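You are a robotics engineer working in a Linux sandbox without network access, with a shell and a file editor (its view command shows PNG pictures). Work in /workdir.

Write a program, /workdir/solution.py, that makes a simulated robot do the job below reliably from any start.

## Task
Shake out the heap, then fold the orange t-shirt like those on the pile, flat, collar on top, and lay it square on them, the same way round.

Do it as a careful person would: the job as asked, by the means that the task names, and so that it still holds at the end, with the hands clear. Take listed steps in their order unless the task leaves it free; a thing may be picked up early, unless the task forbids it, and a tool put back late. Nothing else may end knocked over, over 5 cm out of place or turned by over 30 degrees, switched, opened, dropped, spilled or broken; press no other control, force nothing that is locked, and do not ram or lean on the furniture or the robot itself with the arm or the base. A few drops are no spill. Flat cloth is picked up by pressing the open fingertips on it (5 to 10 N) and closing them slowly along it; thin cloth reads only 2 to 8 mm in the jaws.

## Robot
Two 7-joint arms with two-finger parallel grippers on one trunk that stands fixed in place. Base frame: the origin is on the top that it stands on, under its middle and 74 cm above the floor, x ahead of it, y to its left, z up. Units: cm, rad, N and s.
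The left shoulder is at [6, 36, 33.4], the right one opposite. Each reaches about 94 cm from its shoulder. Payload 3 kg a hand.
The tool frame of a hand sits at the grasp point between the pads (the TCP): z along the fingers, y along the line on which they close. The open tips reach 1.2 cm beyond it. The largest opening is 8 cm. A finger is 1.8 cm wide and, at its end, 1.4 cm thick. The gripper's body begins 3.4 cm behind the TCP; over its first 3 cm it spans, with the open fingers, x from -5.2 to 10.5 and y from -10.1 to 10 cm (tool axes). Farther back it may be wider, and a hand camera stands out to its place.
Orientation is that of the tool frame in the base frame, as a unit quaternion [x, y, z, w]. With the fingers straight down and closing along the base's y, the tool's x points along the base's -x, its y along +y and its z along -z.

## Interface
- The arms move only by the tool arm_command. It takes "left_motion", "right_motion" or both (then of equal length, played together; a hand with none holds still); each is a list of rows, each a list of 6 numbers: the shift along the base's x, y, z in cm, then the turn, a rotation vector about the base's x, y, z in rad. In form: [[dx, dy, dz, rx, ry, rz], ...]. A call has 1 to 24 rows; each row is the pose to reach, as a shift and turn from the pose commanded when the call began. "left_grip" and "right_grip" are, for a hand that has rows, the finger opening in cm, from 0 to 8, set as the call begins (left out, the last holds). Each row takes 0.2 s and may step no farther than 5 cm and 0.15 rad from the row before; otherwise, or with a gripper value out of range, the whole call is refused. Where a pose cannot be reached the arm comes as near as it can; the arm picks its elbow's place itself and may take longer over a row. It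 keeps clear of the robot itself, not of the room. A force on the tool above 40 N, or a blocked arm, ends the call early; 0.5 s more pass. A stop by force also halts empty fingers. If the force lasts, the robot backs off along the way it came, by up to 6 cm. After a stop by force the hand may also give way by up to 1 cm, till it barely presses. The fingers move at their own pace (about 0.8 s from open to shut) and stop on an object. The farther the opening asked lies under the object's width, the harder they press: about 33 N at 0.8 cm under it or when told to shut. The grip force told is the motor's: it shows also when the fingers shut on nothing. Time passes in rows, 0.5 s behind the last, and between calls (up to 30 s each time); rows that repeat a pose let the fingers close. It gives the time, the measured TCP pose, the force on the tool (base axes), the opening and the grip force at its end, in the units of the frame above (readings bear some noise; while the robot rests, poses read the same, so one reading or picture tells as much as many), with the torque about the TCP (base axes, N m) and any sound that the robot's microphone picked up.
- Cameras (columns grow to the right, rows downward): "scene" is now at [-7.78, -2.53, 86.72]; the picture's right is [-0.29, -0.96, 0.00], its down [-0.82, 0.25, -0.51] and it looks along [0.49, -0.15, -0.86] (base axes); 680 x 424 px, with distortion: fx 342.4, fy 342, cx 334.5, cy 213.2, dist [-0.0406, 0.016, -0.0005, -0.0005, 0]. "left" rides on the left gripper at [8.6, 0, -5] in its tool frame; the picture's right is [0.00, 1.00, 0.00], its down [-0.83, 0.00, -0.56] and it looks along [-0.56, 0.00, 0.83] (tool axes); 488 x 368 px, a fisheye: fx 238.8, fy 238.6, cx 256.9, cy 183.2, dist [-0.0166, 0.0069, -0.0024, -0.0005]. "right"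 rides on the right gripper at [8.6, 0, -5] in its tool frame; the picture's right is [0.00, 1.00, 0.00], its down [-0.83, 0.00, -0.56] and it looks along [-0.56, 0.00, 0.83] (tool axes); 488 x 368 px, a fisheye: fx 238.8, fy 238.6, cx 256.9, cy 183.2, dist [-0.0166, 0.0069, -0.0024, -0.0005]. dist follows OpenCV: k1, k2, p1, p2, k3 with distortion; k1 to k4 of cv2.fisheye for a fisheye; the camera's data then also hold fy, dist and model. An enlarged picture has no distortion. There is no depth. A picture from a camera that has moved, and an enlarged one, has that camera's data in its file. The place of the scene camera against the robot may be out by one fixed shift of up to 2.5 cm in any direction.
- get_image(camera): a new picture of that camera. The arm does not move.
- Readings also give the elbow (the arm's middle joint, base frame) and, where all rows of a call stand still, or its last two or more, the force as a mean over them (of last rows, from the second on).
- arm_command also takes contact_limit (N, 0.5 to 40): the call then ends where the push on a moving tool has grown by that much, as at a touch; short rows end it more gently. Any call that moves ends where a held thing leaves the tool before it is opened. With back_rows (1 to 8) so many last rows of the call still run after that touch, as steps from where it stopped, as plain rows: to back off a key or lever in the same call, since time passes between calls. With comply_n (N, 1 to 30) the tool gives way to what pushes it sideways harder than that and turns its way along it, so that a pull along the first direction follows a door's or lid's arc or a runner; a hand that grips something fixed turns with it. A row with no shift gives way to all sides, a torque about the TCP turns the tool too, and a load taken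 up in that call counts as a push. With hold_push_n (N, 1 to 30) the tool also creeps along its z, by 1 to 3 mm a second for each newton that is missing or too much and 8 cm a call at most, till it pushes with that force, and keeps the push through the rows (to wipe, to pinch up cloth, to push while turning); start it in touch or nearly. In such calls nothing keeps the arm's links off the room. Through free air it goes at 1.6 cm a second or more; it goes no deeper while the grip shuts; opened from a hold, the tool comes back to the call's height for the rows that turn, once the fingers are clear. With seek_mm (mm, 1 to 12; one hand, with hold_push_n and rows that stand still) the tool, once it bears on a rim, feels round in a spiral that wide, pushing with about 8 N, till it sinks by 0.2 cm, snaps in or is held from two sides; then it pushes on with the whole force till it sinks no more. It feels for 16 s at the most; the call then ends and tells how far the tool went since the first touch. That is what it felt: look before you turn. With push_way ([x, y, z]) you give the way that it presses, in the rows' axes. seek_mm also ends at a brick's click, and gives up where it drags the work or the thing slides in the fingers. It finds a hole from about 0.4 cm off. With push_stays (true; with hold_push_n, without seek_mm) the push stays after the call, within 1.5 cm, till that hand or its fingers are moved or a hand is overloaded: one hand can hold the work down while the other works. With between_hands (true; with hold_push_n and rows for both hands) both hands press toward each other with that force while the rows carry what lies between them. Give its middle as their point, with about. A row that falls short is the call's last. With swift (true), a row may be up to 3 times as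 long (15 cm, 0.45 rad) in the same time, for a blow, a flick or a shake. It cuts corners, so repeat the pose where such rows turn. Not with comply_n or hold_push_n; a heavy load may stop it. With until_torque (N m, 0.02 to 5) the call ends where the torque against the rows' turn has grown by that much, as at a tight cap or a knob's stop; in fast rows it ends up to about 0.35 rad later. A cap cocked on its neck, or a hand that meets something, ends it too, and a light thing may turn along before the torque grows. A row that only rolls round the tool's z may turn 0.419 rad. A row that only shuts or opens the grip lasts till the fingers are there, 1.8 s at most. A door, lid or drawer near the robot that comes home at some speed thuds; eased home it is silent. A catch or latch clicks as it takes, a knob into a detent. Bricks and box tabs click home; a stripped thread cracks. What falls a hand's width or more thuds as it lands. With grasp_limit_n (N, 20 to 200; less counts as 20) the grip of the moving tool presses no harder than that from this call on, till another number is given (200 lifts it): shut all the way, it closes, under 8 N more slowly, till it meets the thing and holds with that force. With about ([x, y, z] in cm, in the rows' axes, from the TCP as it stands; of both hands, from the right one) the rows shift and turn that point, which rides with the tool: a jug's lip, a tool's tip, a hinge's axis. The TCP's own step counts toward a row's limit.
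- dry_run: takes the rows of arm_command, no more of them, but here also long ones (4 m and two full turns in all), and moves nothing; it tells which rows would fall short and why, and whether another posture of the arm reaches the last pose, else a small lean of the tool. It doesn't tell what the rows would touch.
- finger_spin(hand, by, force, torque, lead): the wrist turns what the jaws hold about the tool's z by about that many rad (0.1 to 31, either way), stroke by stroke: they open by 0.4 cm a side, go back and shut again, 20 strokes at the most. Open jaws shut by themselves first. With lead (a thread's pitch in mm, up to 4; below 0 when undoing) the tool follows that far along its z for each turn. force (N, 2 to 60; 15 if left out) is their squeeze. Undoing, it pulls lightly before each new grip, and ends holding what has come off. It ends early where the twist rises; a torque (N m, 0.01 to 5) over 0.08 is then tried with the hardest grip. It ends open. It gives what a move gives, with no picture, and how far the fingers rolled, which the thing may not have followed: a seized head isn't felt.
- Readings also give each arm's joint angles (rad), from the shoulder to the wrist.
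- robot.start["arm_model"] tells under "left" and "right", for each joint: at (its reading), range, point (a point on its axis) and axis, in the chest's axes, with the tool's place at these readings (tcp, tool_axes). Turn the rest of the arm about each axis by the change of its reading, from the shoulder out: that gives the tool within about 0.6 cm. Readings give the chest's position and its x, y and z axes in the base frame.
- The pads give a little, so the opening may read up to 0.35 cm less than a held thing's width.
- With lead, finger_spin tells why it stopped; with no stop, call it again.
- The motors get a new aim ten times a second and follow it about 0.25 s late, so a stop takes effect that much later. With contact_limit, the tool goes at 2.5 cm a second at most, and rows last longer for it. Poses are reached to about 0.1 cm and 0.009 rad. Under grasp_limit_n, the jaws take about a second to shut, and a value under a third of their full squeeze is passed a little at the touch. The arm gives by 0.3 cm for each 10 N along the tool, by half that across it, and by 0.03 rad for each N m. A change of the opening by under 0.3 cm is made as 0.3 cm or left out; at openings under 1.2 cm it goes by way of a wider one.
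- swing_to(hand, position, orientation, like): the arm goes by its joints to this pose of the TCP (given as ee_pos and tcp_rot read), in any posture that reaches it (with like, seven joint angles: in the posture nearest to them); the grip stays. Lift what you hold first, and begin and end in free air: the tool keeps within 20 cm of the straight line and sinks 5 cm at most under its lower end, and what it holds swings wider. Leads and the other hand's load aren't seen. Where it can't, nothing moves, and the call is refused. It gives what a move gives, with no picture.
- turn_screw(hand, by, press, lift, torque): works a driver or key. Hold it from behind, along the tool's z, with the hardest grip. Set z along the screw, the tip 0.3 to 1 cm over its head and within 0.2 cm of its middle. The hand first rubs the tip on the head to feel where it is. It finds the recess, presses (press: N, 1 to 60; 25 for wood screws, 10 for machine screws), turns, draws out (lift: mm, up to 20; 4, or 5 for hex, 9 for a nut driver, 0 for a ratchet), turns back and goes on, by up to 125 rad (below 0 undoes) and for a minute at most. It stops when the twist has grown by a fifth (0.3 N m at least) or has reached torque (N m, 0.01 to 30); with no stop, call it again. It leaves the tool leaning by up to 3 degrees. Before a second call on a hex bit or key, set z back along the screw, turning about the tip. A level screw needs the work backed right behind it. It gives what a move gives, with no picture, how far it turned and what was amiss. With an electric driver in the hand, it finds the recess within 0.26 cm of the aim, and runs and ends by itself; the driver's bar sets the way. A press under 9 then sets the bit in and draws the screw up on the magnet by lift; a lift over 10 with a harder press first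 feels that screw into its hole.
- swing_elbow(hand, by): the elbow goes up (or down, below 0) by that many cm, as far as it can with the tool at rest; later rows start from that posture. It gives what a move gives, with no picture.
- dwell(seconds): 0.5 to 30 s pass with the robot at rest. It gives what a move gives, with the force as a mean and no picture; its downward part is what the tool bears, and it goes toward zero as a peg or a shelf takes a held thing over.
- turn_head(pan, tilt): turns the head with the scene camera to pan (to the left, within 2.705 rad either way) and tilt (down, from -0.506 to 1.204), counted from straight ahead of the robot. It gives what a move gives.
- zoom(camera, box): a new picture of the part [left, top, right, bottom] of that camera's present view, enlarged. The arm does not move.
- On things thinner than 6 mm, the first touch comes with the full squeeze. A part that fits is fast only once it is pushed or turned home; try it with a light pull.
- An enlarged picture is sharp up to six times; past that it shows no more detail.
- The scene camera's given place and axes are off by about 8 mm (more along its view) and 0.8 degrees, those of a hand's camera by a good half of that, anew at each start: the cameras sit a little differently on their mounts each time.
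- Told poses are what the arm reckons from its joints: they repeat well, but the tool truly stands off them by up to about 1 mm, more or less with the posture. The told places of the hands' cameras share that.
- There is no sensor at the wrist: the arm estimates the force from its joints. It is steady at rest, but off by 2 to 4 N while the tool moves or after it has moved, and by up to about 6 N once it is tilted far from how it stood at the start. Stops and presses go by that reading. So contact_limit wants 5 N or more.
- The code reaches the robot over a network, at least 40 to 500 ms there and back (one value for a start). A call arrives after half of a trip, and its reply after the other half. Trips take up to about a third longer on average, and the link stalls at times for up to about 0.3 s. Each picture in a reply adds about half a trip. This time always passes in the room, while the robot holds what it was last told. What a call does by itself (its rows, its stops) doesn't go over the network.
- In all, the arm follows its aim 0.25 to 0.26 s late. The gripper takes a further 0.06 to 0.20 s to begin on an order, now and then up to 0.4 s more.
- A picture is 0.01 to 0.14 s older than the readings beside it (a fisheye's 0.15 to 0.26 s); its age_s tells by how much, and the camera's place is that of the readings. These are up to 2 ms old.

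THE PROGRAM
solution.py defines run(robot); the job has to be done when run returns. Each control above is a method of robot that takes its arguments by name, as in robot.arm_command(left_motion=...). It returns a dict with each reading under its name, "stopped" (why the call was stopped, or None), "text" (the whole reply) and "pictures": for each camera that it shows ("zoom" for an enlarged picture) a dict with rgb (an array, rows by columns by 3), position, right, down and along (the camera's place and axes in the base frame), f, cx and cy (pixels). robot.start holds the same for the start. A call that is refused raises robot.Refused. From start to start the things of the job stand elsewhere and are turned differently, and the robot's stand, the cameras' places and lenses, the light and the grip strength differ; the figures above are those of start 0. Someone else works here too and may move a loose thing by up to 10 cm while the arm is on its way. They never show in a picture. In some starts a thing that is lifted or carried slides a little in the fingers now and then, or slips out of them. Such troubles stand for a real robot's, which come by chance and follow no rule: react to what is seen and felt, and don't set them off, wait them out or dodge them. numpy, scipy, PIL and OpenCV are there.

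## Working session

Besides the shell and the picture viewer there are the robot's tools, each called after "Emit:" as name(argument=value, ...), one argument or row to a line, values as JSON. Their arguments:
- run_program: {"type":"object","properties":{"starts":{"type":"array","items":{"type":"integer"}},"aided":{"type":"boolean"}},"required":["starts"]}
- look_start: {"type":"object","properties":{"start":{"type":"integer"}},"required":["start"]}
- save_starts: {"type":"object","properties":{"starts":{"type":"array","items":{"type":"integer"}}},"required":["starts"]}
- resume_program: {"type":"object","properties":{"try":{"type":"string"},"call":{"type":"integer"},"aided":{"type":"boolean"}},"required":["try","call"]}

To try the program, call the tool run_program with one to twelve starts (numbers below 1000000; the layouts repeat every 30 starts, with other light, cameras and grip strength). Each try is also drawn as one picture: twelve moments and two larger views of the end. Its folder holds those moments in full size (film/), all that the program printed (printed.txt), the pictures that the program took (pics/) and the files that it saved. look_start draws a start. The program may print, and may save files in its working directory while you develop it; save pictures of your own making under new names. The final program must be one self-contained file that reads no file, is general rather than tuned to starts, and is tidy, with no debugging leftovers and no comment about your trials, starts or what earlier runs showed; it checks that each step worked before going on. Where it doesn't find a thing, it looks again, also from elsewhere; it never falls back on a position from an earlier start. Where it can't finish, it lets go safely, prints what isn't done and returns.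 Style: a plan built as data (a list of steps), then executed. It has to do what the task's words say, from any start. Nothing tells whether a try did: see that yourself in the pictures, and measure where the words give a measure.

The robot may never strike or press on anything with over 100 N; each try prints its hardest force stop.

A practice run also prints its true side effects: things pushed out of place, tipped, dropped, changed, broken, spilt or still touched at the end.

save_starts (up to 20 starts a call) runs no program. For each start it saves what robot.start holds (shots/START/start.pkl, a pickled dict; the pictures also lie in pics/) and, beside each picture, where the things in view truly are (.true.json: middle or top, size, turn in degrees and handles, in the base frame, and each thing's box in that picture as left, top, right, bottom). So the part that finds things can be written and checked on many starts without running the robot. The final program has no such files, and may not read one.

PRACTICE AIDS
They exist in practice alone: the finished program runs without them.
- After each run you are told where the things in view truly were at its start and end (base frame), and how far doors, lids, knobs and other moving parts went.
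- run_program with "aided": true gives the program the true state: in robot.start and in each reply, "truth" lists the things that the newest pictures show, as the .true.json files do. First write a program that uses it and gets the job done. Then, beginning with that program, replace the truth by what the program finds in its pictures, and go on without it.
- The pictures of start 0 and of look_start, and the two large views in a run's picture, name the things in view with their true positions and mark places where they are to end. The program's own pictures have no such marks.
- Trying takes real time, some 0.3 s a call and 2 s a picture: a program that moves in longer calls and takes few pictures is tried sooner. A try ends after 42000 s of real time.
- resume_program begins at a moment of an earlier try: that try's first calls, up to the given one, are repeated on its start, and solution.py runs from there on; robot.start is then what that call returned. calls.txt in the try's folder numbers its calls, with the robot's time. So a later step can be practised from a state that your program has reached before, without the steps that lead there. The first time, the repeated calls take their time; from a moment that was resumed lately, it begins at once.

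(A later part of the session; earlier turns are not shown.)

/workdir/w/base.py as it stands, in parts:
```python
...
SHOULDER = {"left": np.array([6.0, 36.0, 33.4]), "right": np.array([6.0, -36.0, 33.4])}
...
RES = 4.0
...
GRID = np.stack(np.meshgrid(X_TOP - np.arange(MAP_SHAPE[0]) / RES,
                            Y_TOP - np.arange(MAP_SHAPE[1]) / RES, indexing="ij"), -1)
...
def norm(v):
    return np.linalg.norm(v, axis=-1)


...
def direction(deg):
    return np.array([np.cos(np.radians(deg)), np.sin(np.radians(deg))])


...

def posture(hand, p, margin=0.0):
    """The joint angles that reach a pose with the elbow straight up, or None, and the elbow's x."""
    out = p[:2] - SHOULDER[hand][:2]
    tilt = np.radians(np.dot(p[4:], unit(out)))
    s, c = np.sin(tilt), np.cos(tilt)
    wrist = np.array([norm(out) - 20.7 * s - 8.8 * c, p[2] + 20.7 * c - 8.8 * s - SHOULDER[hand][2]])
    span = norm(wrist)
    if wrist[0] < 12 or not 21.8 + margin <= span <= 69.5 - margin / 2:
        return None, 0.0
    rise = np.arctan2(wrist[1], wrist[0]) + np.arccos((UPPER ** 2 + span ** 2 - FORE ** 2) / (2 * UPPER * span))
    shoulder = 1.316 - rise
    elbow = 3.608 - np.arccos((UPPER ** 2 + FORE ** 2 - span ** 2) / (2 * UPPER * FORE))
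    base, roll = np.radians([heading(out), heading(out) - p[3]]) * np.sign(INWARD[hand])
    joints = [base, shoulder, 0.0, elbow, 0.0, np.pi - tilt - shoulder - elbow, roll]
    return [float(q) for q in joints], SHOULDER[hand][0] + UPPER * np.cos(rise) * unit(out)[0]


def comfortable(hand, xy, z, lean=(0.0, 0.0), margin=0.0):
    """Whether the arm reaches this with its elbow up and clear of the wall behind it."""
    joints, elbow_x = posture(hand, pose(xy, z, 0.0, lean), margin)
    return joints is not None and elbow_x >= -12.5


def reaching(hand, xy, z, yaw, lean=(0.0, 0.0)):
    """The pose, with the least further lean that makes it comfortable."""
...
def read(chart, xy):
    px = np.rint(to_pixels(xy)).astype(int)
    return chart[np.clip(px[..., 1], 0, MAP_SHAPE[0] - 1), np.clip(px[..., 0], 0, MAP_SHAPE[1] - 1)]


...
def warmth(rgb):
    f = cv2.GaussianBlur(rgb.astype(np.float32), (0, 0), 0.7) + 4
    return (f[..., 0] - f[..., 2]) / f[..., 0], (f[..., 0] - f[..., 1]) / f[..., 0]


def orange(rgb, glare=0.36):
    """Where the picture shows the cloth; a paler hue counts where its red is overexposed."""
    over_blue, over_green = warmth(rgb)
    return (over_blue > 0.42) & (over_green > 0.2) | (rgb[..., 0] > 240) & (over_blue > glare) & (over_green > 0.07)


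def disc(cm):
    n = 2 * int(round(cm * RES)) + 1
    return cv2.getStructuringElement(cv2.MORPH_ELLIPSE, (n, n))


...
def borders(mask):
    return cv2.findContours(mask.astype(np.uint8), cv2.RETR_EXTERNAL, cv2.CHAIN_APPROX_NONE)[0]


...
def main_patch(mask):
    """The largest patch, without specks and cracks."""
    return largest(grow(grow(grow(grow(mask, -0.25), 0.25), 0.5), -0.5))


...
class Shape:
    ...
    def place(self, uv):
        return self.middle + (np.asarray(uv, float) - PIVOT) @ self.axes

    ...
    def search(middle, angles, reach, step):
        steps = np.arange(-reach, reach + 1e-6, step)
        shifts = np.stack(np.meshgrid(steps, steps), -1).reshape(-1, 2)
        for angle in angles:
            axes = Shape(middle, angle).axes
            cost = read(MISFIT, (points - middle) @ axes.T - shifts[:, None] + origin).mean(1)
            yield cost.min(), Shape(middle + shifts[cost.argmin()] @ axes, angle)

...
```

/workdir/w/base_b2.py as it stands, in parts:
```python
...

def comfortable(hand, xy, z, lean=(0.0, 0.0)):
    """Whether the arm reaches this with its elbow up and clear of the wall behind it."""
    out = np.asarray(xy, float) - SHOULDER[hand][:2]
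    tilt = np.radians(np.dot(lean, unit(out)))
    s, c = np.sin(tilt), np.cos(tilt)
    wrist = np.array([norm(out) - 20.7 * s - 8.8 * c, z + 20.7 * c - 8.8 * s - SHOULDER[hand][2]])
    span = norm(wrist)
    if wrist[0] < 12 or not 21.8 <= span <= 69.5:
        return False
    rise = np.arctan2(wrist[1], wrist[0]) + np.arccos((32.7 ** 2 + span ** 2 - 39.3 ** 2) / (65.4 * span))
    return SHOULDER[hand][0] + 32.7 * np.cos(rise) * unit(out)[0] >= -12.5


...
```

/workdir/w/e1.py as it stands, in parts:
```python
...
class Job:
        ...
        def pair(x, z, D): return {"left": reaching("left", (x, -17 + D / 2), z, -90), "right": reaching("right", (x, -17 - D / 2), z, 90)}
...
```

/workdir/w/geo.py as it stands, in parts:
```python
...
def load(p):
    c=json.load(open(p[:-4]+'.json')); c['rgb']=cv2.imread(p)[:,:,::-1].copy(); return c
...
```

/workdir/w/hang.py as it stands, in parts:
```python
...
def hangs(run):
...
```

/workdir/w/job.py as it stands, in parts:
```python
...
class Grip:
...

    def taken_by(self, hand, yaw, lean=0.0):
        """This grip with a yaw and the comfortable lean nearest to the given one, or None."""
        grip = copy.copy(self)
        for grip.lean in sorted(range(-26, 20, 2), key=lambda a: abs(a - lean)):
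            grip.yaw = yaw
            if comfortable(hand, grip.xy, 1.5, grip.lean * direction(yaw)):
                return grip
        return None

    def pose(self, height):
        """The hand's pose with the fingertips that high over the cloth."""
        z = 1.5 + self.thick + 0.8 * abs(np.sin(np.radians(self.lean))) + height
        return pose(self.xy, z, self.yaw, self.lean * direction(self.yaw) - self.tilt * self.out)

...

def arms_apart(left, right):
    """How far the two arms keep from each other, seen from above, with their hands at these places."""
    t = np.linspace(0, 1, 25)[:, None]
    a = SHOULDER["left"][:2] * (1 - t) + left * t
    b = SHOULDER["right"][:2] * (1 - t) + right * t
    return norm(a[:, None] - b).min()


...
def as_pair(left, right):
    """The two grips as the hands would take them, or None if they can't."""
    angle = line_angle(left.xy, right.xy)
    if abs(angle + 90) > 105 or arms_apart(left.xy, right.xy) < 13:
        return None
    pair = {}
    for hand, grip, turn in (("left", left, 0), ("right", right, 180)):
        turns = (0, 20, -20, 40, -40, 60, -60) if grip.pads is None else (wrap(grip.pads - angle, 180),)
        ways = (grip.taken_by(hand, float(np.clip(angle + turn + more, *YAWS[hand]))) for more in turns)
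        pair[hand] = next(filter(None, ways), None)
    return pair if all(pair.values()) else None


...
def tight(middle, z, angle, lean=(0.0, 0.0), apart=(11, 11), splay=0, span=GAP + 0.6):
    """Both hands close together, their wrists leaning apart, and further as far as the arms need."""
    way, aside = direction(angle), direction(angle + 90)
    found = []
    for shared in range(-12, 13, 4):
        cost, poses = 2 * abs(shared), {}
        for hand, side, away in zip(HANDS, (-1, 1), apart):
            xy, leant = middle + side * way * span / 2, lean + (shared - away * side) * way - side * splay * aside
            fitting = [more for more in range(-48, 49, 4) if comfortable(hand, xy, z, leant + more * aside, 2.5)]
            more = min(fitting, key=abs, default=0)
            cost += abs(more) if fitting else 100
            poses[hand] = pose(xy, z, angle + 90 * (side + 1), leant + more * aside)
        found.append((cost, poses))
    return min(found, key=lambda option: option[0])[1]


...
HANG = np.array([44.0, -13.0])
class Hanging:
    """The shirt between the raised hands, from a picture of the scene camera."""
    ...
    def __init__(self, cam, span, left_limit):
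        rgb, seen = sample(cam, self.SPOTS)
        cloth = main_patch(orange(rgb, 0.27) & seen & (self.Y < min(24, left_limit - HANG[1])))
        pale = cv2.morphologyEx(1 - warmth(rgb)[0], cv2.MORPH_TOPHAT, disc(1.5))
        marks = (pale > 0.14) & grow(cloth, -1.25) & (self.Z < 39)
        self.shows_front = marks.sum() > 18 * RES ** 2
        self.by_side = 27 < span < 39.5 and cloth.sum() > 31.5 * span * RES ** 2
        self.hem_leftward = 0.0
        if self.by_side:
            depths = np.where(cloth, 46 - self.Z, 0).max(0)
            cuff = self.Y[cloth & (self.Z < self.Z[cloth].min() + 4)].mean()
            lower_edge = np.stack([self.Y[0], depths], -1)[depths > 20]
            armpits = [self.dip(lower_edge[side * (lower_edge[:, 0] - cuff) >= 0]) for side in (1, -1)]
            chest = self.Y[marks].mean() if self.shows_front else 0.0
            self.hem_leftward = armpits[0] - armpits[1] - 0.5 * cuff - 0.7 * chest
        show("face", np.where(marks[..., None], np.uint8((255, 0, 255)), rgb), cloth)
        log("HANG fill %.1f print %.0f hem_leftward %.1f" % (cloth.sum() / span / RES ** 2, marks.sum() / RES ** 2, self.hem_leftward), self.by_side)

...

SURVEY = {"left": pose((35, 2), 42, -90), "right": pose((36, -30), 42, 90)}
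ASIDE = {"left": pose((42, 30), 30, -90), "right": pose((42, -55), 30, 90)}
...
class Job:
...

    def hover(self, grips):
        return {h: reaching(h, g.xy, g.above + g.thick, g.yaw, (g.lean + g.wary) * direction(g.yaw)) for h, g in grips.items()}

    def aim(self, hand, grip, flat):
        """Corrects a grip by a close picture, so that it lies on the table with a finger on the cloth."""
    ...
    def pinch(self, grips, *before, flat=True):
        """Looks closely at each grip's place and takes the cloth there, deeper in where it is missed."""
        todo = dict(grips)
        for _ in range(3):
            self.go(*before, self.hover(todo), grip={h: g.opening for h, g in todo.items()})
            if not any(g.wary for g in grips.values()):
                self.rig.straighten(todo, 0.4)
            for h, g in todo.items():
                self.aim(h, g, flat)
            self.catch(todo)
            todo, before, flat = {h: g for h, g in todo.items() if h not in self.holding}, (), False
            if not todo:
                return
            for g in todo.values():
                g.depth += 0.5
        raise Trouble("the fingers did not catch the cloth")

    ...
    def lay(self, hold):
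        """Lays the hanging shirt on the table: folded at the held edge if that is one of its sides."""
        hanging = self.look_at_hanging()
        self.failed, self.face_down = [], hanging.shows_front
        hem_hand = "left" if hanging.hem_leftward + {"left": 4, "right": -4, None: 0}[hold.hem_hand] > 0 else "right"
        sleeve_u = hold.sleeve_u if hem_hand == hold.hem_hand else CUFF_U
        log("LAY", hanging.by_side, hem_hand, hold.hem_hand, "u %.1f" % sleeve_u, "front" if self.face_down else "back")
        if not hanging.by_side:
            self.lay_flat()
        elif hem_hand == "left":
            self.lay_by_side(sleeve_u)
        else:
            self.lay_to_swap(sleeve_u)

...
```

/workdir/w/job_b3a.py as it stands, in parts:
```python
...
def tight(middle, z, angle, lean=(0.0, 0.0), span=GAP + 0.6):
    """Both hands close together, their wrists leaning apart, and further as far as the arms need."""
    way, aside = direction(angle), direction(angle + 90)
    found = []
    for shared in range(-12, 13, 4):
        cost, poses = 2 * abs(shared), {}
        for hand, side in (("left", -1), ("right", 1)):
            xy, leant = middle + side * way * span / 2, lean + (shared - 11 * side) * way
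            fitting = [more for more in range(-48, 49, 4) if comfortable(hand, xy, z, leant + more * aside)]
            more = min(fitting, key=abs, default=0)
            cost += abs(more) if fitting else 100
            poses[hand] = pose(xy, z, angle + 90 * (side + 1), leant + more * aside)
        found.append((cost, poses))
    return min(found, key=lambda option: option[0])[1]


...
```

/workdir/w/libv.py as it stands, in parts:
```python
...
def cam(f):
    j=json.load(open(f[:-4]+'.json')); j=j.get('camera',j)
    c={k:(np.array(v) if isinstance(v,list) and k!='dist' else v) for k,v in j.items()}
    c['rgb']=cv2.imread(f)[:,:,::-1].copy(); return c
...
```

View /tmp/a.png

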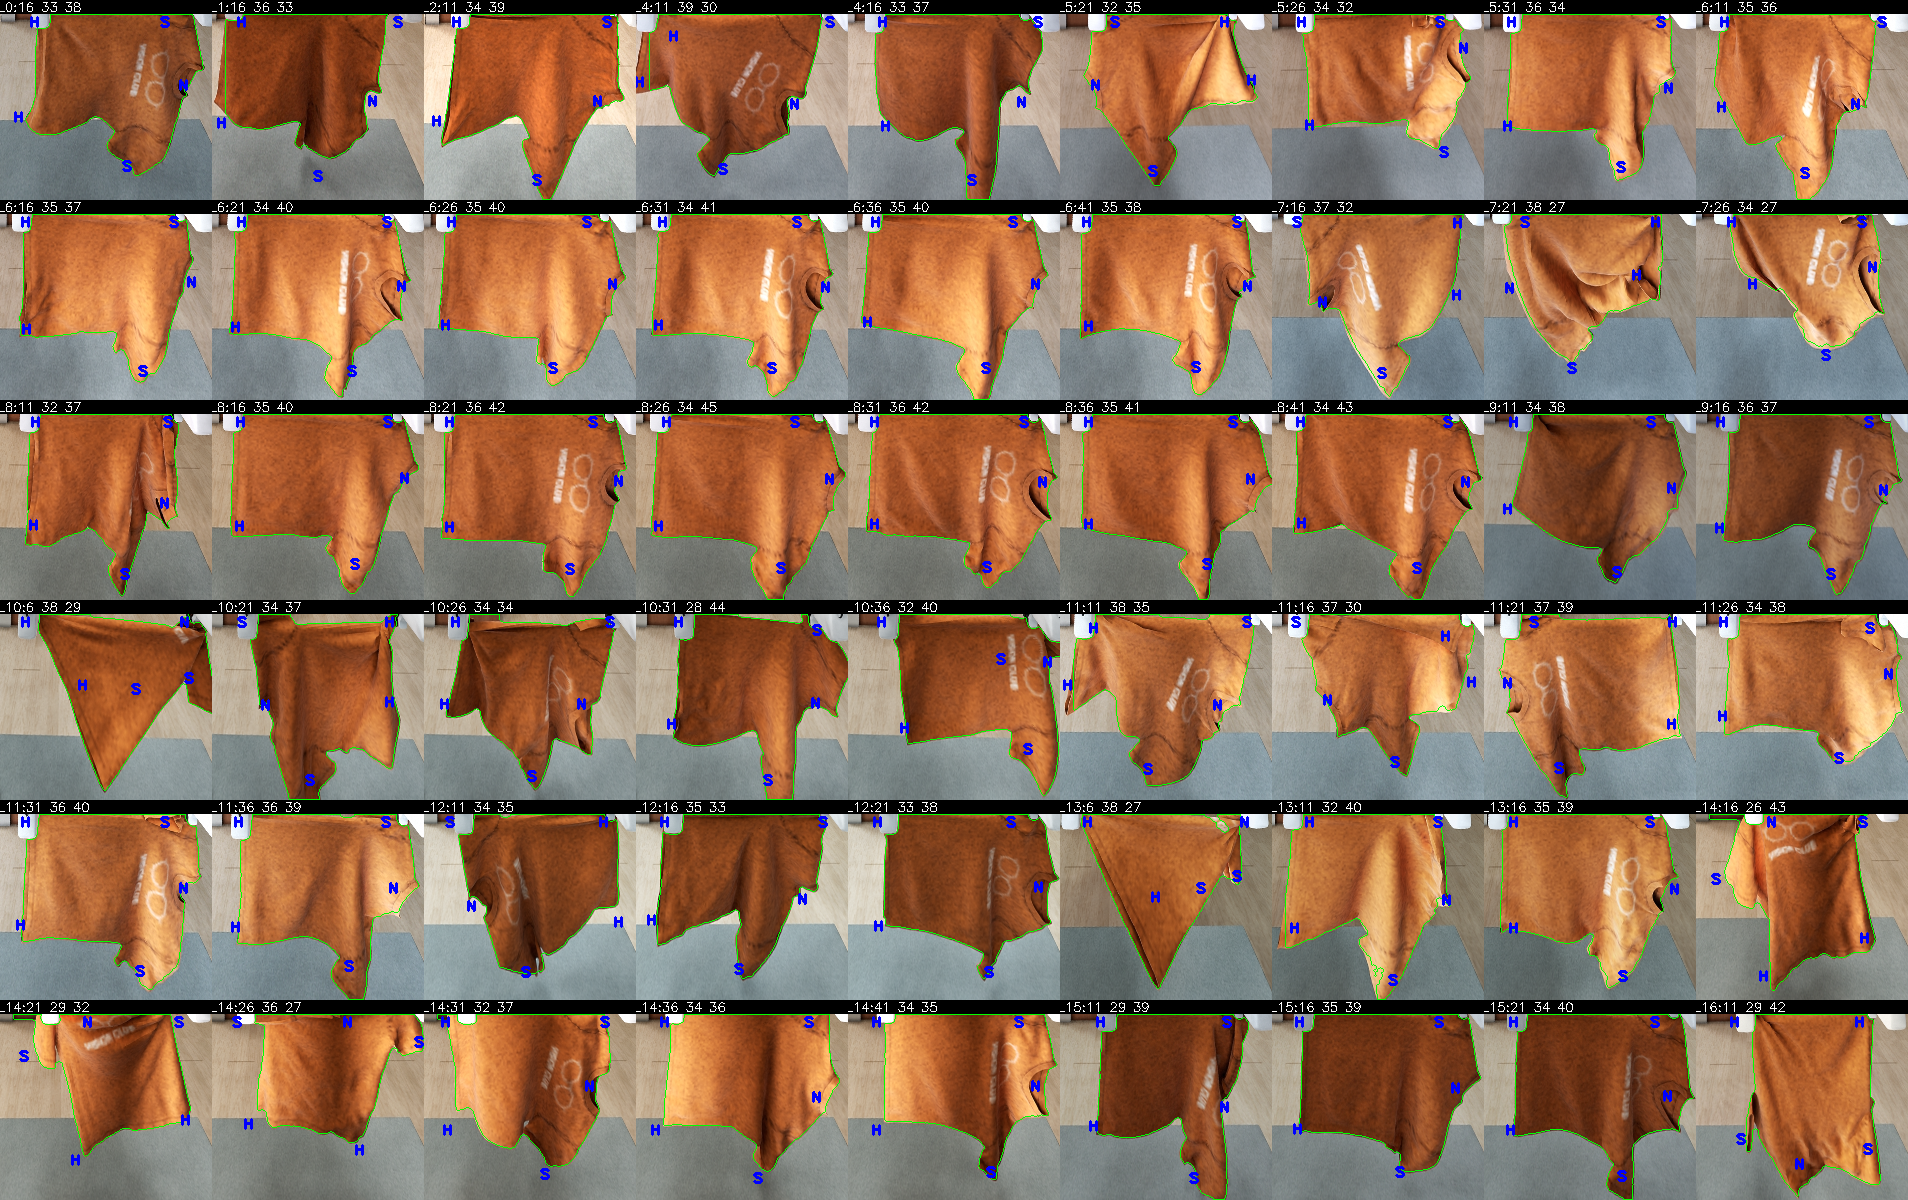

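View /tmp/b.png

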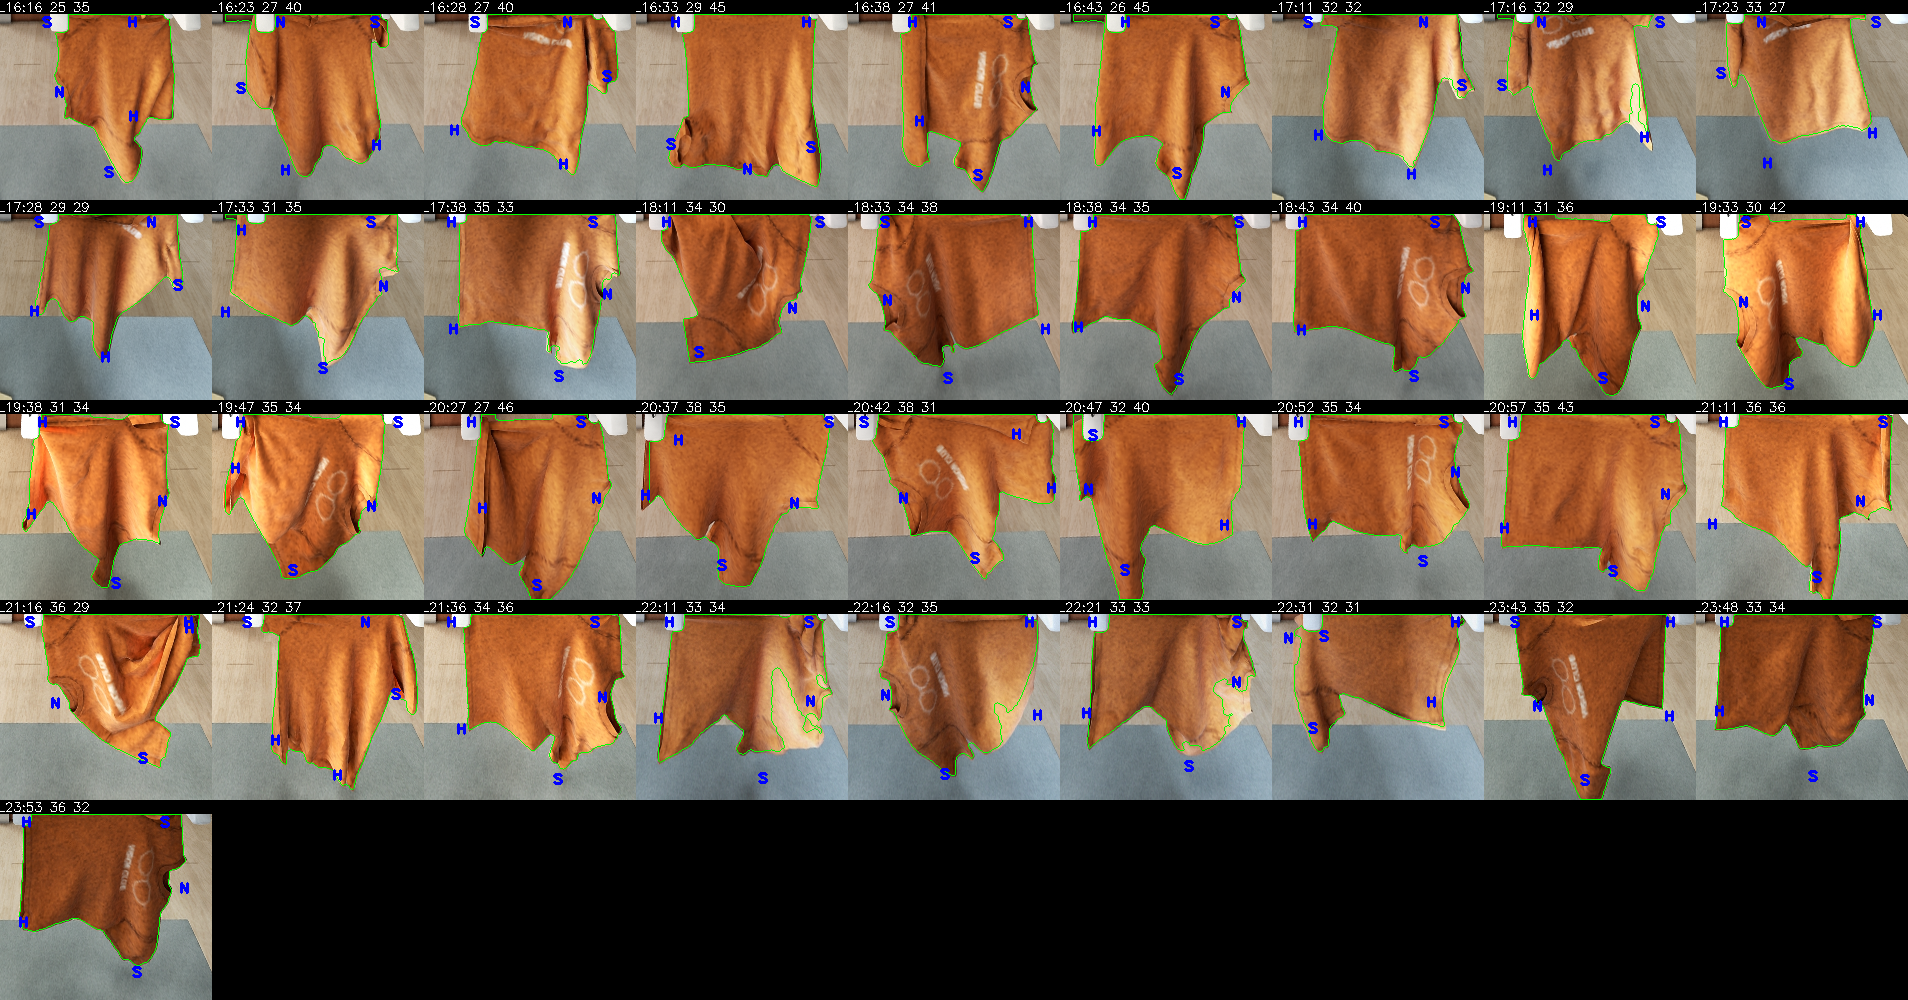

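```bash
cd /workdir/w; cat > t32.py <<'E'
import pickle
exec(open('dbg.py').read()+open('base.py').read())
D=pickle.load(open('/tmp/hangs.pkl','rb'))
for n,span,T,rgb,seen in D:
    if n in('018_22:11','018_22:16','018_22:21','018_17:38','018_17:16','017_2:11','017_11:26','018_13:11','018_14:36','018_19:33'):
        b,g=warmth(rgb)
        fl=(slice(20,90),slice(0,16)); fl2=(slice(20,90),slice(238,256))
        cl=main_patch(orange(rgb,0.27)&seen); hull=np.zeros(cl.shape,np.uint8); cv2.fillConvexPoly(hull,cv2.convexHull(borders(cl)[0]),1)
        pale=(hull>0)&~cl&(rgb[...,0]>1.1*np.median(rgb[fl][...,0]))
        print(n,'floor',np.median(rgb[fl].reshape(-1,3),0),np.median(rgb[fl2].reshape(-1,3),0),'ob %.2f %.2f p98 %.2f'%(np.median(b[fl]),np.median(b[fl2]),np.percentile(b[fl2],98)),'R98',np.percentile(rgb[fl2][...,0],98),'| pale',pale.sum(), np.median(rgb[pale],0) if pale.any() else '', np.percentile(b[pale],[10,50]).round(2) if pale.any() else '')
E
python3 t32.py
```

```text
017_2:11 floor [245. 219. 189.] [226. 199. 170.] ob 0.22 0.24 p98 0.29 R98 239.0 | pale 0  
017_11:26 floor [201. 191. 176.] [165. 156. 142.] ob 0.12 0.14 p98 0.17 R98 222.81999999999994 | pale 123 [233. 232. 234.] [-0.08  0.09]
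018_13:11 floor [161. 146. 122.] [139. 129. 107.] ob 0.24 0.22 p98 0.25 R98 148.0 | pale 355 [235. 194. 141.] [0.12 0.39]
018_14:36 floor [189. 167. 140.] [174. 153. 125.] ob 0.26 0.27 p98 0.31 R98 185.0 | pale 79 [232. 194. 142.] [0.   0.35]
018_17:16 floor [157. 141. 116.] [165. 155. 136.] ob 0.26 0.17 p98 0.19 R98 176.0 | pale 634 [247. 231. 195.] [-0.09  0.21]
018_17:38 floor [157. 141. 116.] [165. 154. 136.] ob 0.26 0.17 p98 0.19 R98 176.0 | pale 205 [224. 186. 148.] [0.13 0.32]
018_19:33 floor [213. 186. 148.] [191. 169. 132.] ob 0.30 0.30 p98 0.33 R98 203.81999999999994 | pale 138 [255. 255. 254.] [-0.  0.]
018_22:11 floor [177. 167. 153.] [172. 167. 154.] ob 0.14 0.10 p98 0.13 R98 180.0 | pale 1995 [235. 195. 149.] [0.26 0.35]
018_22:16 floor [177. 168. 153.] [172. 167. 155.] ob 0.14 0.10 p98 0.13 R98 180.0 | pale 401 [236. 191. 130.] [0.41 0.44]
018_22:21 floor [178. 168. 153.] [172. 166. 154.] ob 0.14 0.10 p98 0.13 R98 180.0 | pale 870 [235. 194. 149.] [0.26 0.34]
```

```bash
cd /workdir/w; cat > t33.py <<'E'
import glob,re
exec(open('dbg.py').read()+open('base.py').read())
tiles=[]
for s in (12,13,14,15,17,18,21,23):
    d=f'/workdir/runs/018_start{s}/'
    im=cv2.imread(glob.glob(d+'d*_strip.png')[0]); rgb=cv2.resize(im,None,fx=.5,fy=.5,interpolation=cv2.INTER_AREA)[:,:,::-1]
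    L=open(d+'log.txt').read()
    m=re.search(r'MEASURE strip \[ *(\S+) +(\S+) *\] (\S+) (\S+) x (\S+)',L); x,y,a,w,l=map(float,m.groups())
    P=GRID[main_patch(orange(rgb)&(GRID[...,1]<14)&(GRID[...,0]<56))]-(x,y)
    u,v=P@direction(a-90),P@direction(a)+l/2
    prof=[np.ptp(u[abs(v-k)<1.5])+0.5 for k in (2,8,14,20,26,32,37)]
    off=re.findall(r'folded\? face_down True.*off \[(.*?)\]',L)[-1].split()
    print(s,np.round(prof,1),'near',np.round([float(off[i])+8.3+0.022*(3+3.5*i) for i in (0,5,8,10)],1))
    tiles.append(im[100:340,380:800])
cv2.imwrite('/tmp/a.png',np.vstack([np.hstack(tiles[:4]),np.hstack(tiles[4:])]))
E
python3 t33.py
```

```text
12 [16.  16.  16.  15.8 15.6 15.6 15.3] near [8.2 8.3 7.7 7.1]
13 [16.  16.3 16.  16.  15.8 15.8 15.5] near [9.1 9.  8.2 7.9]
14 [16.9 16.8 16.8 16.3 16.1 15.9 15.3] near [9.2 8.8 8.4 7.7]
15 [15.6 16.5 16.6 16.9 16.6 16.8 16.9] near [8.4 8.9 8.4 8.3]
17 [15.9 16.  15.8 15.8 15.1 15.5 15.5] near [8.8 8.6 7.6 7.2]
18 [16.3 16.7 16.7 16.7 16.7 16.4 15.8] near [9.4 9.6 9.  7.8]
21 [15.8 16.9 17.2 17.2 16.9 17.1 17. ] near [8.7 9.4 9.2 9.3]
23 [17.  17.5 17.5 17.3 17.3 17.  17. ] near [8.5 9.  8.  7.8]
```

View /tmp/a.png

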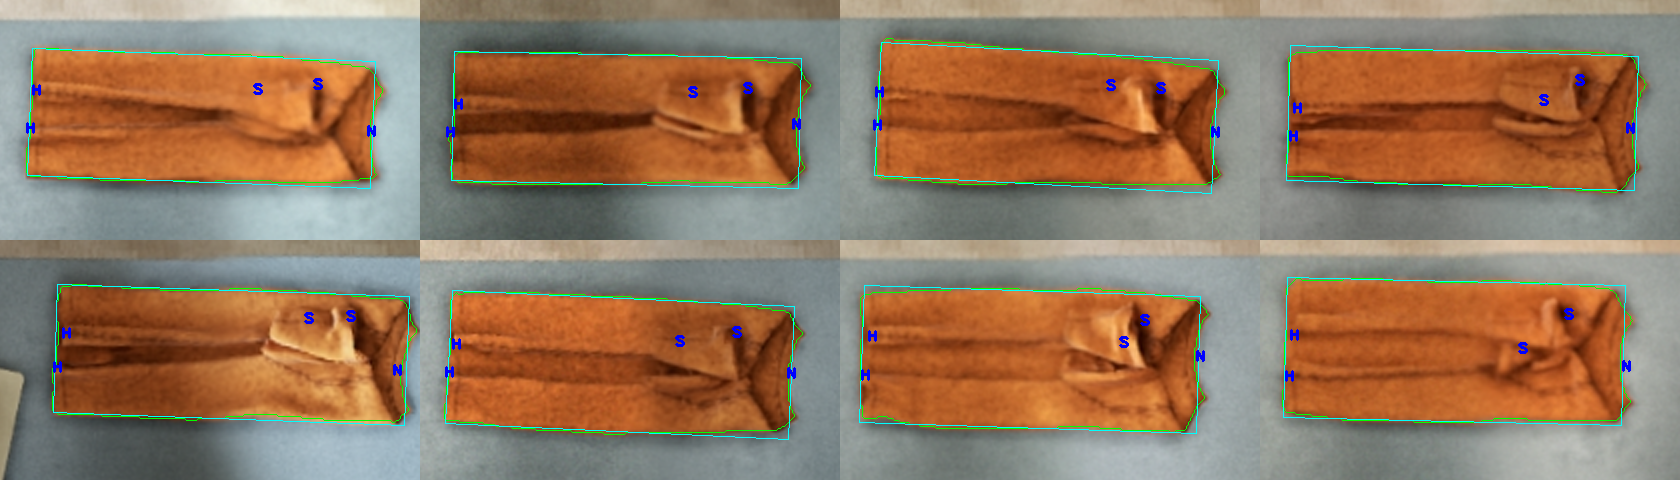

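```bash
cd /workdir; for s in 12 13 14 17 18; do echo == $s; grep "^pile\|^PLACE\|^DONE" runs/018_start$s/log.txt | cut -c1-150| tail -4; grep "^FINAL" runs/018_start$s/log.txt | cut -c1-1100; done
```

```text
== 12
pile [30.3 36.7] 4.75 18.1 x 21.0 way -9 print 28.9 fill 1.01 jut [0.2 0.8]
PLACE -1.0 45
pile [29.8 36.2] 7.75 17.9 x 22.0 way -10 print 31.3 fill 1.01 jut [1.  0.8]
DONE print shift [ 0.2 -3.1] overhang [1.5 1.7] turn -0
FINAL {'name': 'orange t-shirt', 'centre': [30.6, 36.9, 6.3], 'corners': [[42.2, 42.8, 6.3], [20.3, 47.3, 5.3], [17.5, 30.7, 5.2], [38.8, 27.4, 7.5]], 'top_z': 8.5, 'own_corners': [[22.0, 31.8, 5.6], [24.0, 42.2, 5.4], [25.3, 44.7, 6.3], [27.0, 42.3, 7.4]], 'lies_open': 0.29, 'neck': [18.3, 38.6, 4.1]} {'folded orange t-shirt': {'name': 'folded orange t-shirt', 'centre': [30.2, 37.3, 3.9], 'size': [18.9, 22.9, 2.1], 'yaw': 81.0, 'tilt': 0, 'foot_top_z': [2.9, 5.0]}, 'shirt board': {'name': 'shirt board', 'centre': [29.6, 36.9, 0.4], 'size': [25.0, 29.0, 0.8], 'yaw': 80.0, 'tilt': 0, 'foot_top_z': [0.0, 0.8]}}
== 13
pile [33.3 32.9] 4.25 18.2 x 21.5 way 3 print 22.8 fill 1.01 jut [0.3 0.9]
PLACE -1.0 45
pile [34.  32.8] 7.75 17.2 x 22.4 way 5 print 21.2 fill 1.01 jut [0.7 1. ]
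DONE print shift [ 0.2 -0.9] overhang [0.3 1.4] turn 2
FINAL {'name': 'orange t-shirt', 'centre': [34.7, 33.0, 6.5], 'corners': [[45.1, 25.7, 7.1], [43.7, 41.8, 7.3], [22.2, 40.0, 5.6], [24.3, 23.2, 5.6]], 'top_z': 8.9, 'own_corners': [[26.4, 27.0, 5.3], [26.7, 36.1, 6.2], [28.0, 37.9, 6.1], [32.1, 36.2, 7.9]], 'lies_open': 0.26, 'neck': [23.1, 31.0, 5.1]} {'folded orange t-shirt': {'name': 'folded orange t-shirt', 'centre': [31.8, 32.3, 1.8], 'size': [18.9, 22.9, 2.1], 'yaw': 91.0, 'tilt': 0, 'foot_top_z': [0.6, 3.0]}, 'shirt board': {'name': 'shirt board', 'centre': [32.5, 32.4, 0.4], 'size': [25.0, 29.0, 0.8], 'yaw': 92.0, 'tilt': 0, 'foot_top_z': [0.0, 0.8]}}
== 14
pile [39.7 35. ] 3.5 18.3 x 21.6 way -3 print 25.3 fill 1.01 jut [0.3 0.9]
PLACE -1.0 45
pile [40.  34.7] 6.75 18.5 x 22.0 way -5 print 23.4 fill 1.00 jut [1. 1.]
DONE print shift [-0.5 -1.3] overhang [1.2 1. ] turn -1
FINAL {'name': 'orange t-shirt', 'centre': [40.5, 35.6, 6.4], 'corners': [[50.9, 42.0, 6.9], [29.9, 45.2, 5.9], [28.5, 28.7, 5.3], [49.1, 26.0, 6.5]], 'top_z': 8.8, 'own_corners': [[31.5, 30.3, 5.1], [32.0, 40.2, 5.4], [35.5, 42.2, 7.4], [40.0, 40.3, 7.6]], 'lies_open': 0.28, 'neck': [29.1, 37.5, 5.1]} {'folded orange t-shirt': {'name': 'folded orange t-shirt', 'centre': [37.9, 35.3, 1.8], 'size': [18.9, 22.9, 2.1], 'yaw': 84.0, 'tilt': 0, 'foot_top_z': [0.6, 3.0]}, 'shirt board': {'name': 'shirt board', 'centre': [38.4, 34.9, 0.4], 'size': [25.0, 29.0, 0.8], 'yaw': 85.0, 'tilt': 0, 'foot_top_z': [0.0, 0.8]}}
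== 17
pile [30.2 27. ] 4.25 18.0 x 21.4 way -10 print 26.6 fill 1.01 jut [0.3 0.8]
PLACE -1.0 45
pile [30.9 27.4] 8.0 17.3 x 21.3 way -11 print 22.2 fill 1.01 jut [1. 1.]
DONE print shift [ 0.4 -0.7] overhang [1.2 0.9] turn -1
FINAL {'name': 'orange t-shirt', 'centre': [31.0, 27.0, 6.5], 'corners': [[42.5, 32.2, 7.2], [21.4, 36.3, 5.5], [18.6, 20.2, 6.1], [39.2, 17.6, 6.7]], 'top_z': 8.9, 'own_corners': [[21.3, 24.6, 5.4], [23.9, 32.0, 5.7], [27.0, 33.0, 7.3], [28.5, 32.7, 7.7]], 'lies_open': 0.27, 'neck': [20.2, 27.7, 5.1]} {'folded orange t-shirt': {'name': 'folded orange t-shirt', 'centre': [28.7, 26.8, 1.8], 'size': [18.9, 22.9, 2.1], 'yaw': 77.0, 'tilt': 0, 'foot_top_z': [0.6, 3.0]}, 'shirt board': {'name': 'shirt board', 'centre': [29.1, 26.2, 0.4], 'size': [25.0, 29.0, 0.8], 'yaw': 79.0, 'tilt': 0, 'foot_top_z': [0.0, 0.8]}}
== 18
pile [33.6 33.5] 4.0 18.2 x 21.3 way 13 print 23.5 fill 1.01 jut [0.3 0.8]
PLACE -1.0 45
pile [33.4 33.5] 7.25 18.3 x 22.0 way 15 print 24.4 fill 1.01 jut [0.8 0.8]
DONE print shift [-0.7 -1.7] overhang [1.  1.4] turn 1
FINAL {'name': 'orange t-shirt', 'centre': [33.8, 33.8, 6.4], 'corners': [[45.5, 27.8, 7.0], [41.1, 43.7, 6.7], [20.4, 39.6, 6.2], [25.5, 22.6, 6.2]], 'top_z': 8.4, 'own_corners': [[27.5, 27.4, 5.4], [25.0, 37.4, 6.4], [26.4, 38.1, 7.2], [31.7, 36.7, 7.1]], 'lies_open': 0.28, 'neck': [22.5, 31.0, 5.1]} {'folded orange t-shirt': {'name': 'folded orange t-shirt', 'centre': [32.2, 32.2, 1.8], 'size': [18.9, 22.9, 2.1], 'yaw': 101.0, 'tilt': 0, 'foot_top_z': [0.6, 3.0]}, 'shirt board': {'name': 'shirt board', 'centre': [32.8, 32.9, 0.4], 'size': [25.0, 29.0, 0.8], 'yaw': 102.0, 'tilt': 0, 'foot_top_z': [0.0, 0.8]}}
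```

```bash
cd /workdir/w; head -4 ../runs/017_start9/log.txt | cut -c1-220; python3 - <<'E'
import re
b=open('base.py').read(); j=open('job.py').read()
def rep(s,a,c):
    assert s.count(a)==1,(s.count(a),a); return s.replace(a,c)
b=rep(b,'''def posture(hand, p, margin=0.0):
    """The joint angles that reach a pose with the elbow straight up, or None, and the elbow's x."""''','''def posture(hand, p, margin=0.0):
    """The joint angles that reach a pose with the elbow straight up, or None, and the elbow's x.
    The margin (cm) keeps the elbow from being quite folded or stretched."""''')
b=rep(b,'''def comfortable(hand, xy, z, lean=(0.0, 0.0), margin=0.0):
    """Whether the arm reaches this with its elbow up and clear of the wall behind it."""
    joints, elbow_x = posture(hand, pose(xy, z, 0.0, lean), margin)''','''def comfortable(hand, xy, z, lean=(0.0, 0.0)):
    """Whether the arm reaches this with ease, its elbow up and clear of the wall behind it."""
    joints, elbow_x = posture(hand, pose(xy, z, 0.0, lean), 2.5)''')
j=rep(j,"if comfortable(hand, xy, z, leant + more * aside, 2.5)]","if comfortable(hand, xy, z, leant + more * aside)]")
j=rep(j,'''    def taken_by(self, hand, yaw, lean=0.0):
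        """This grip with a yaw and the comfortable lean nearest to the given one, or None."""
        grip = copy.copy(self)
        for grip.lean in sorted(range(-26, 20, 2), key=lambda a: abs(a - lean)):
            grip.yaw = yaw
            if comfortable(hand, grip.xy, 1.5, grip.lean * direction(yaw)):
                return grip
        return None
''','''    def taken_by(self, hand, yaw, lean=None):
        """This grip with a yaw and a comfortable lean, or None. Unless a lean is wished for,
        it keeps the wrist a little bent, where the arm can tell how hard it presses."""
        def cost(angle):
            wrist = posture(hand, pose(self.xy, 1.5, yaw, angle * direction(yaw)))[0][5]
            return abs(angle) + 55 * max(0.22 - wrist, 0) if lean is None else abs(angle - lean)

        leans = [a for a in range(-26, 20, 2) if all(comfortable(hand, self.xy, z, a * direction(yaw)) for z in (1.5, 4))]
        if not leans:
            return None
        grip = copy.copy(self)
        grip.yaw, grip.lean = yaw, min(leans, key=cost)
        return grip

    def hover(self, hand):
        """The pose from which the hand's camera sees the grip's place."""
        return reaching(hand, self.xy, self.above + self.thick, self.yaw, (self.lean + self.wary) * direction(self.yaw))
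''')
j=rep(j,'''def arms_apart(left, right):
    """How far the two arms keep from each other, seen from above, with their hands at these places."""
    t = np.linspace(0, 1, 25)[:, None]
    a = SHOULDER["left"][:2] * (1 - t) + left * t
    b = SHOULDER["right"][:2] * (1 - t) + right * t
    return norm(a[:, None] - b).min()
''','''def arms_apart(poses):
    """How far the two arms keep from each other in these poses, seen from above."""
    left, right = (np.vstack([np.linspace(end, p[:2] - 28 * np.sin(np.radians(p[4:])), 25)
                              for end in (SHOULDER[h][:2], p[:2])]) for h, p in poses.items())
    return norm(left[:, None] - right).min()
''')
j=rep(j,'''    if abs(angle + 90) > 105 or arms_apart(left.xy, right.xy) < 13:
        return None''','''    if abs(angle + 90) > 105:
        return None''')
j=rep(j,'''    return pair if all(pair.values()) else None
''','''    return pair if all(pair.values()) and arms_apart(hovering(pair)) > 13 else None
''')
j=rep(j,'''def arms_apart(poses):''','''def hovering(grips):
    return {hand: grip.hover(hand) for hand, grip in grips.items()}


def arms_apart(poses):''')
j=rep(j,'''    def hover(self, grips):
        return {h: reaching(h, g.xy, g.above + g.thick, g.yaw, (g.lean + g.wary) * direction(g.yaw)) for h, g in grips.items()}

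''','')
j=j.replace('self.hover(','hovering(')
# hanging
j=rep(j,'''        cloth = main_patch(orange(rgb, 0.27) & seen & (self.Y < min(24, left_limit - HANG[1])))
        pale = cv2.morphologyEx(1 - warmth(rgb)[0], cv2.MORPH_TOPHAT, disc(1.5))
''','''        over_blue, over_green = warmth(rgb)
        floor = max(np.median(over_blue[(side * self.Y > 28) & (self.Z > 24) & seen]) for side in (1, -1))
        sheen = (over_blue > floor + 0.12) & (over_green > 0.12)
        cloth = main_patch((orange(rgb, 0.27) | sheen) & seen & (self.Y < min(24, left_limit - HANG[1])))
        pale = cv2.morphologyEx(1 - over_blue, cv2.MORPH_TOPHAT, disc(1.5))
''')
j=rep(j,'''        self.by_side = 27 < span < 39.5 and cloth.sum() > 31.5 * span * RES ** 2
        self.hem_leftward = 0.0
        if self.by_side:
            depths = np.where(cloth, 46 - self.Z, 0).max(0)
''','''        depths = np.where(cloth, 46 - self.Z, 0).max(0)
        shallow = np.percentile(depths[np.abs(self.Y[0]) < span / 2 - 2], 30)
        self.by_side = 28 < span < 39.5 and cloth.sum() > 30 * span * RES ** 2 and shallow < 35
        self.hem_leftward = 0.0
        self.shallow, self.cloth = shallow, cloth  #dbg
        if self.by_side:
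''')
j=rep(j,'''{"left": 4, "right": -4, None: 0}[hold.hem_hand]''','''{"left": 8, None: 6, "right": 0}[hold.hem_hand]''')
open('base.py','w').write(b); open('job.py','w').write(j)
E
cat > t34.py <<'E'
from hang import *
src=open('job.py').read(); exec(src[:src.index('SURVEY = ')])
show=lambda *a:None; log=lambda *a:None
import collections; R=collections.defaultdict(list)
for run in ('017','018'):
  for n,f,i in hangs(run):
    if not 24<i['span']<41: continue
    h=Hanging(cam(f),i['span'],10.5); T=i['T']
    up=T[:,2]>37; 
    if up[:2].sum()==1 and up[2:4].sum()==1 and not up[4]:
        H,S=T[:2][up[:2]][0],T[2:4][up[2:4]][0]; k='L' if H[1]>S[1] else 'R'
    elif up[:2].all(): k='HH'
    elif up[4] and not up[:2].any(): k='top'
    else: k='other'
    R[k].append((round(h.hem_leftward) if h.by_side else None,n,round(h.shallow)))
for k,v in R.items():
    print(k,len(v),'side:',sorted(x[0] for x in v if x[0] is not None),'shallow',max(x[2] for x in v))
    print('   odd:',[x for x in v if (x[0] is None and k in 'LR') or (x[0] is not None and (k not in 'LR' or (k=='L')!=(x[0]>-6)))])
E
python3 t34.py
```

```text
  t=2.8 l (35.0 2.0 42.0) w8.01 F(-0 1 1) e4 q(0.9 -0.4 -0.0 2.2 -0.0 1.3 -0.7) r (31.1 -41.5 36.4) w8.01 F(0 0 -0) e-17 q(0.0 -1.0 -0.2 2.8 -0.2 1.4 -0.0) 9s {'SWING': 'left'} 
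  t=5.5 l (35.0 2.0 42.0) w8.01 F(-1 1 0) e4 q(0.9 -0.4 -0.0 2.2 -0.0 1.3 -0.7) r (36.0 -29.9 42.0) w8.01 F(1 2 1) e-11 q(0.2 -0.8 -0.0 2.6 -0.0 1.4 -1.4) 8s {'SWING': 'right'} 
    T [[40.5, -16.7, 0.1], [37.8, -21.9, 0.1], [35.8, -25.4, 0.2], [45.0, -9.8, 0.1]] [30.9, -22.4, 0.3] 0.25 7.7
  t=10.2 l (35.9 25.1 40.0) w8.01 F(-2 0 1) e-3 q(0.7 -0.7 -0.1 2.5 -0.4 1.5 -0.9) r (36.0 -30.0 42.0) w8.01 F(2 2 1) e-11 q(0.2 -0.8 -0.0 2.6 -0.0 1.4 -1.4) 18s  
other 16 side: [-18, 34] shallow 31
   odd: [(34, '10:36', 31), (-18, '22:31', 25)]
L 62 side: [-7, -2, -2, -1, -1, 3, 3, 4, 4, 5, 5, 6, 6, 7, 7, 7, 8, 8, 8, 8, 8, 9, 9, 9, 10, 10, 11, 11, 11, 11, 12, 12, 13, 13, 13, 13, 14, 14, 14, 15, 15, 17, 17, 18, 18, 18, 18, 19, 19, 20, 21, 21, 21, 24] shallow 39
   odd: [(None, '3:21', 21), (None, '7:26', 21), (None, '16:38', 38), (None, '16:43', 32), (None, '19:11', 36), (None, '19:16', 27), (None, '20:27', 39), (-7, '22:11', 31), (None, '22:42', 25)]
HH 8 side: [-4] shallow 40
   odd: [(-4, '18:11', 33)]
R 16 side: [-12, -11, -9, -8, -3, 0, 0, 3] shallow 37
   odd: [(None, '3:32', 24), (None, '3:37', 21), (0, '7:16', 29), (None, '7:21', 26), (None, '10:21', 36), (3, '11:16', 26), (None, '11:21', 35), (-3, '12:11', 32), (None, '16:16', 29), (None, '19:33', 37), (0, '20:42', 29), (None, '22:16', 35)]
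top 10 side: [-5, 0] shallow 37
   odd: [(-5, '14:21', 30), (0, '17:11', 33)]
```

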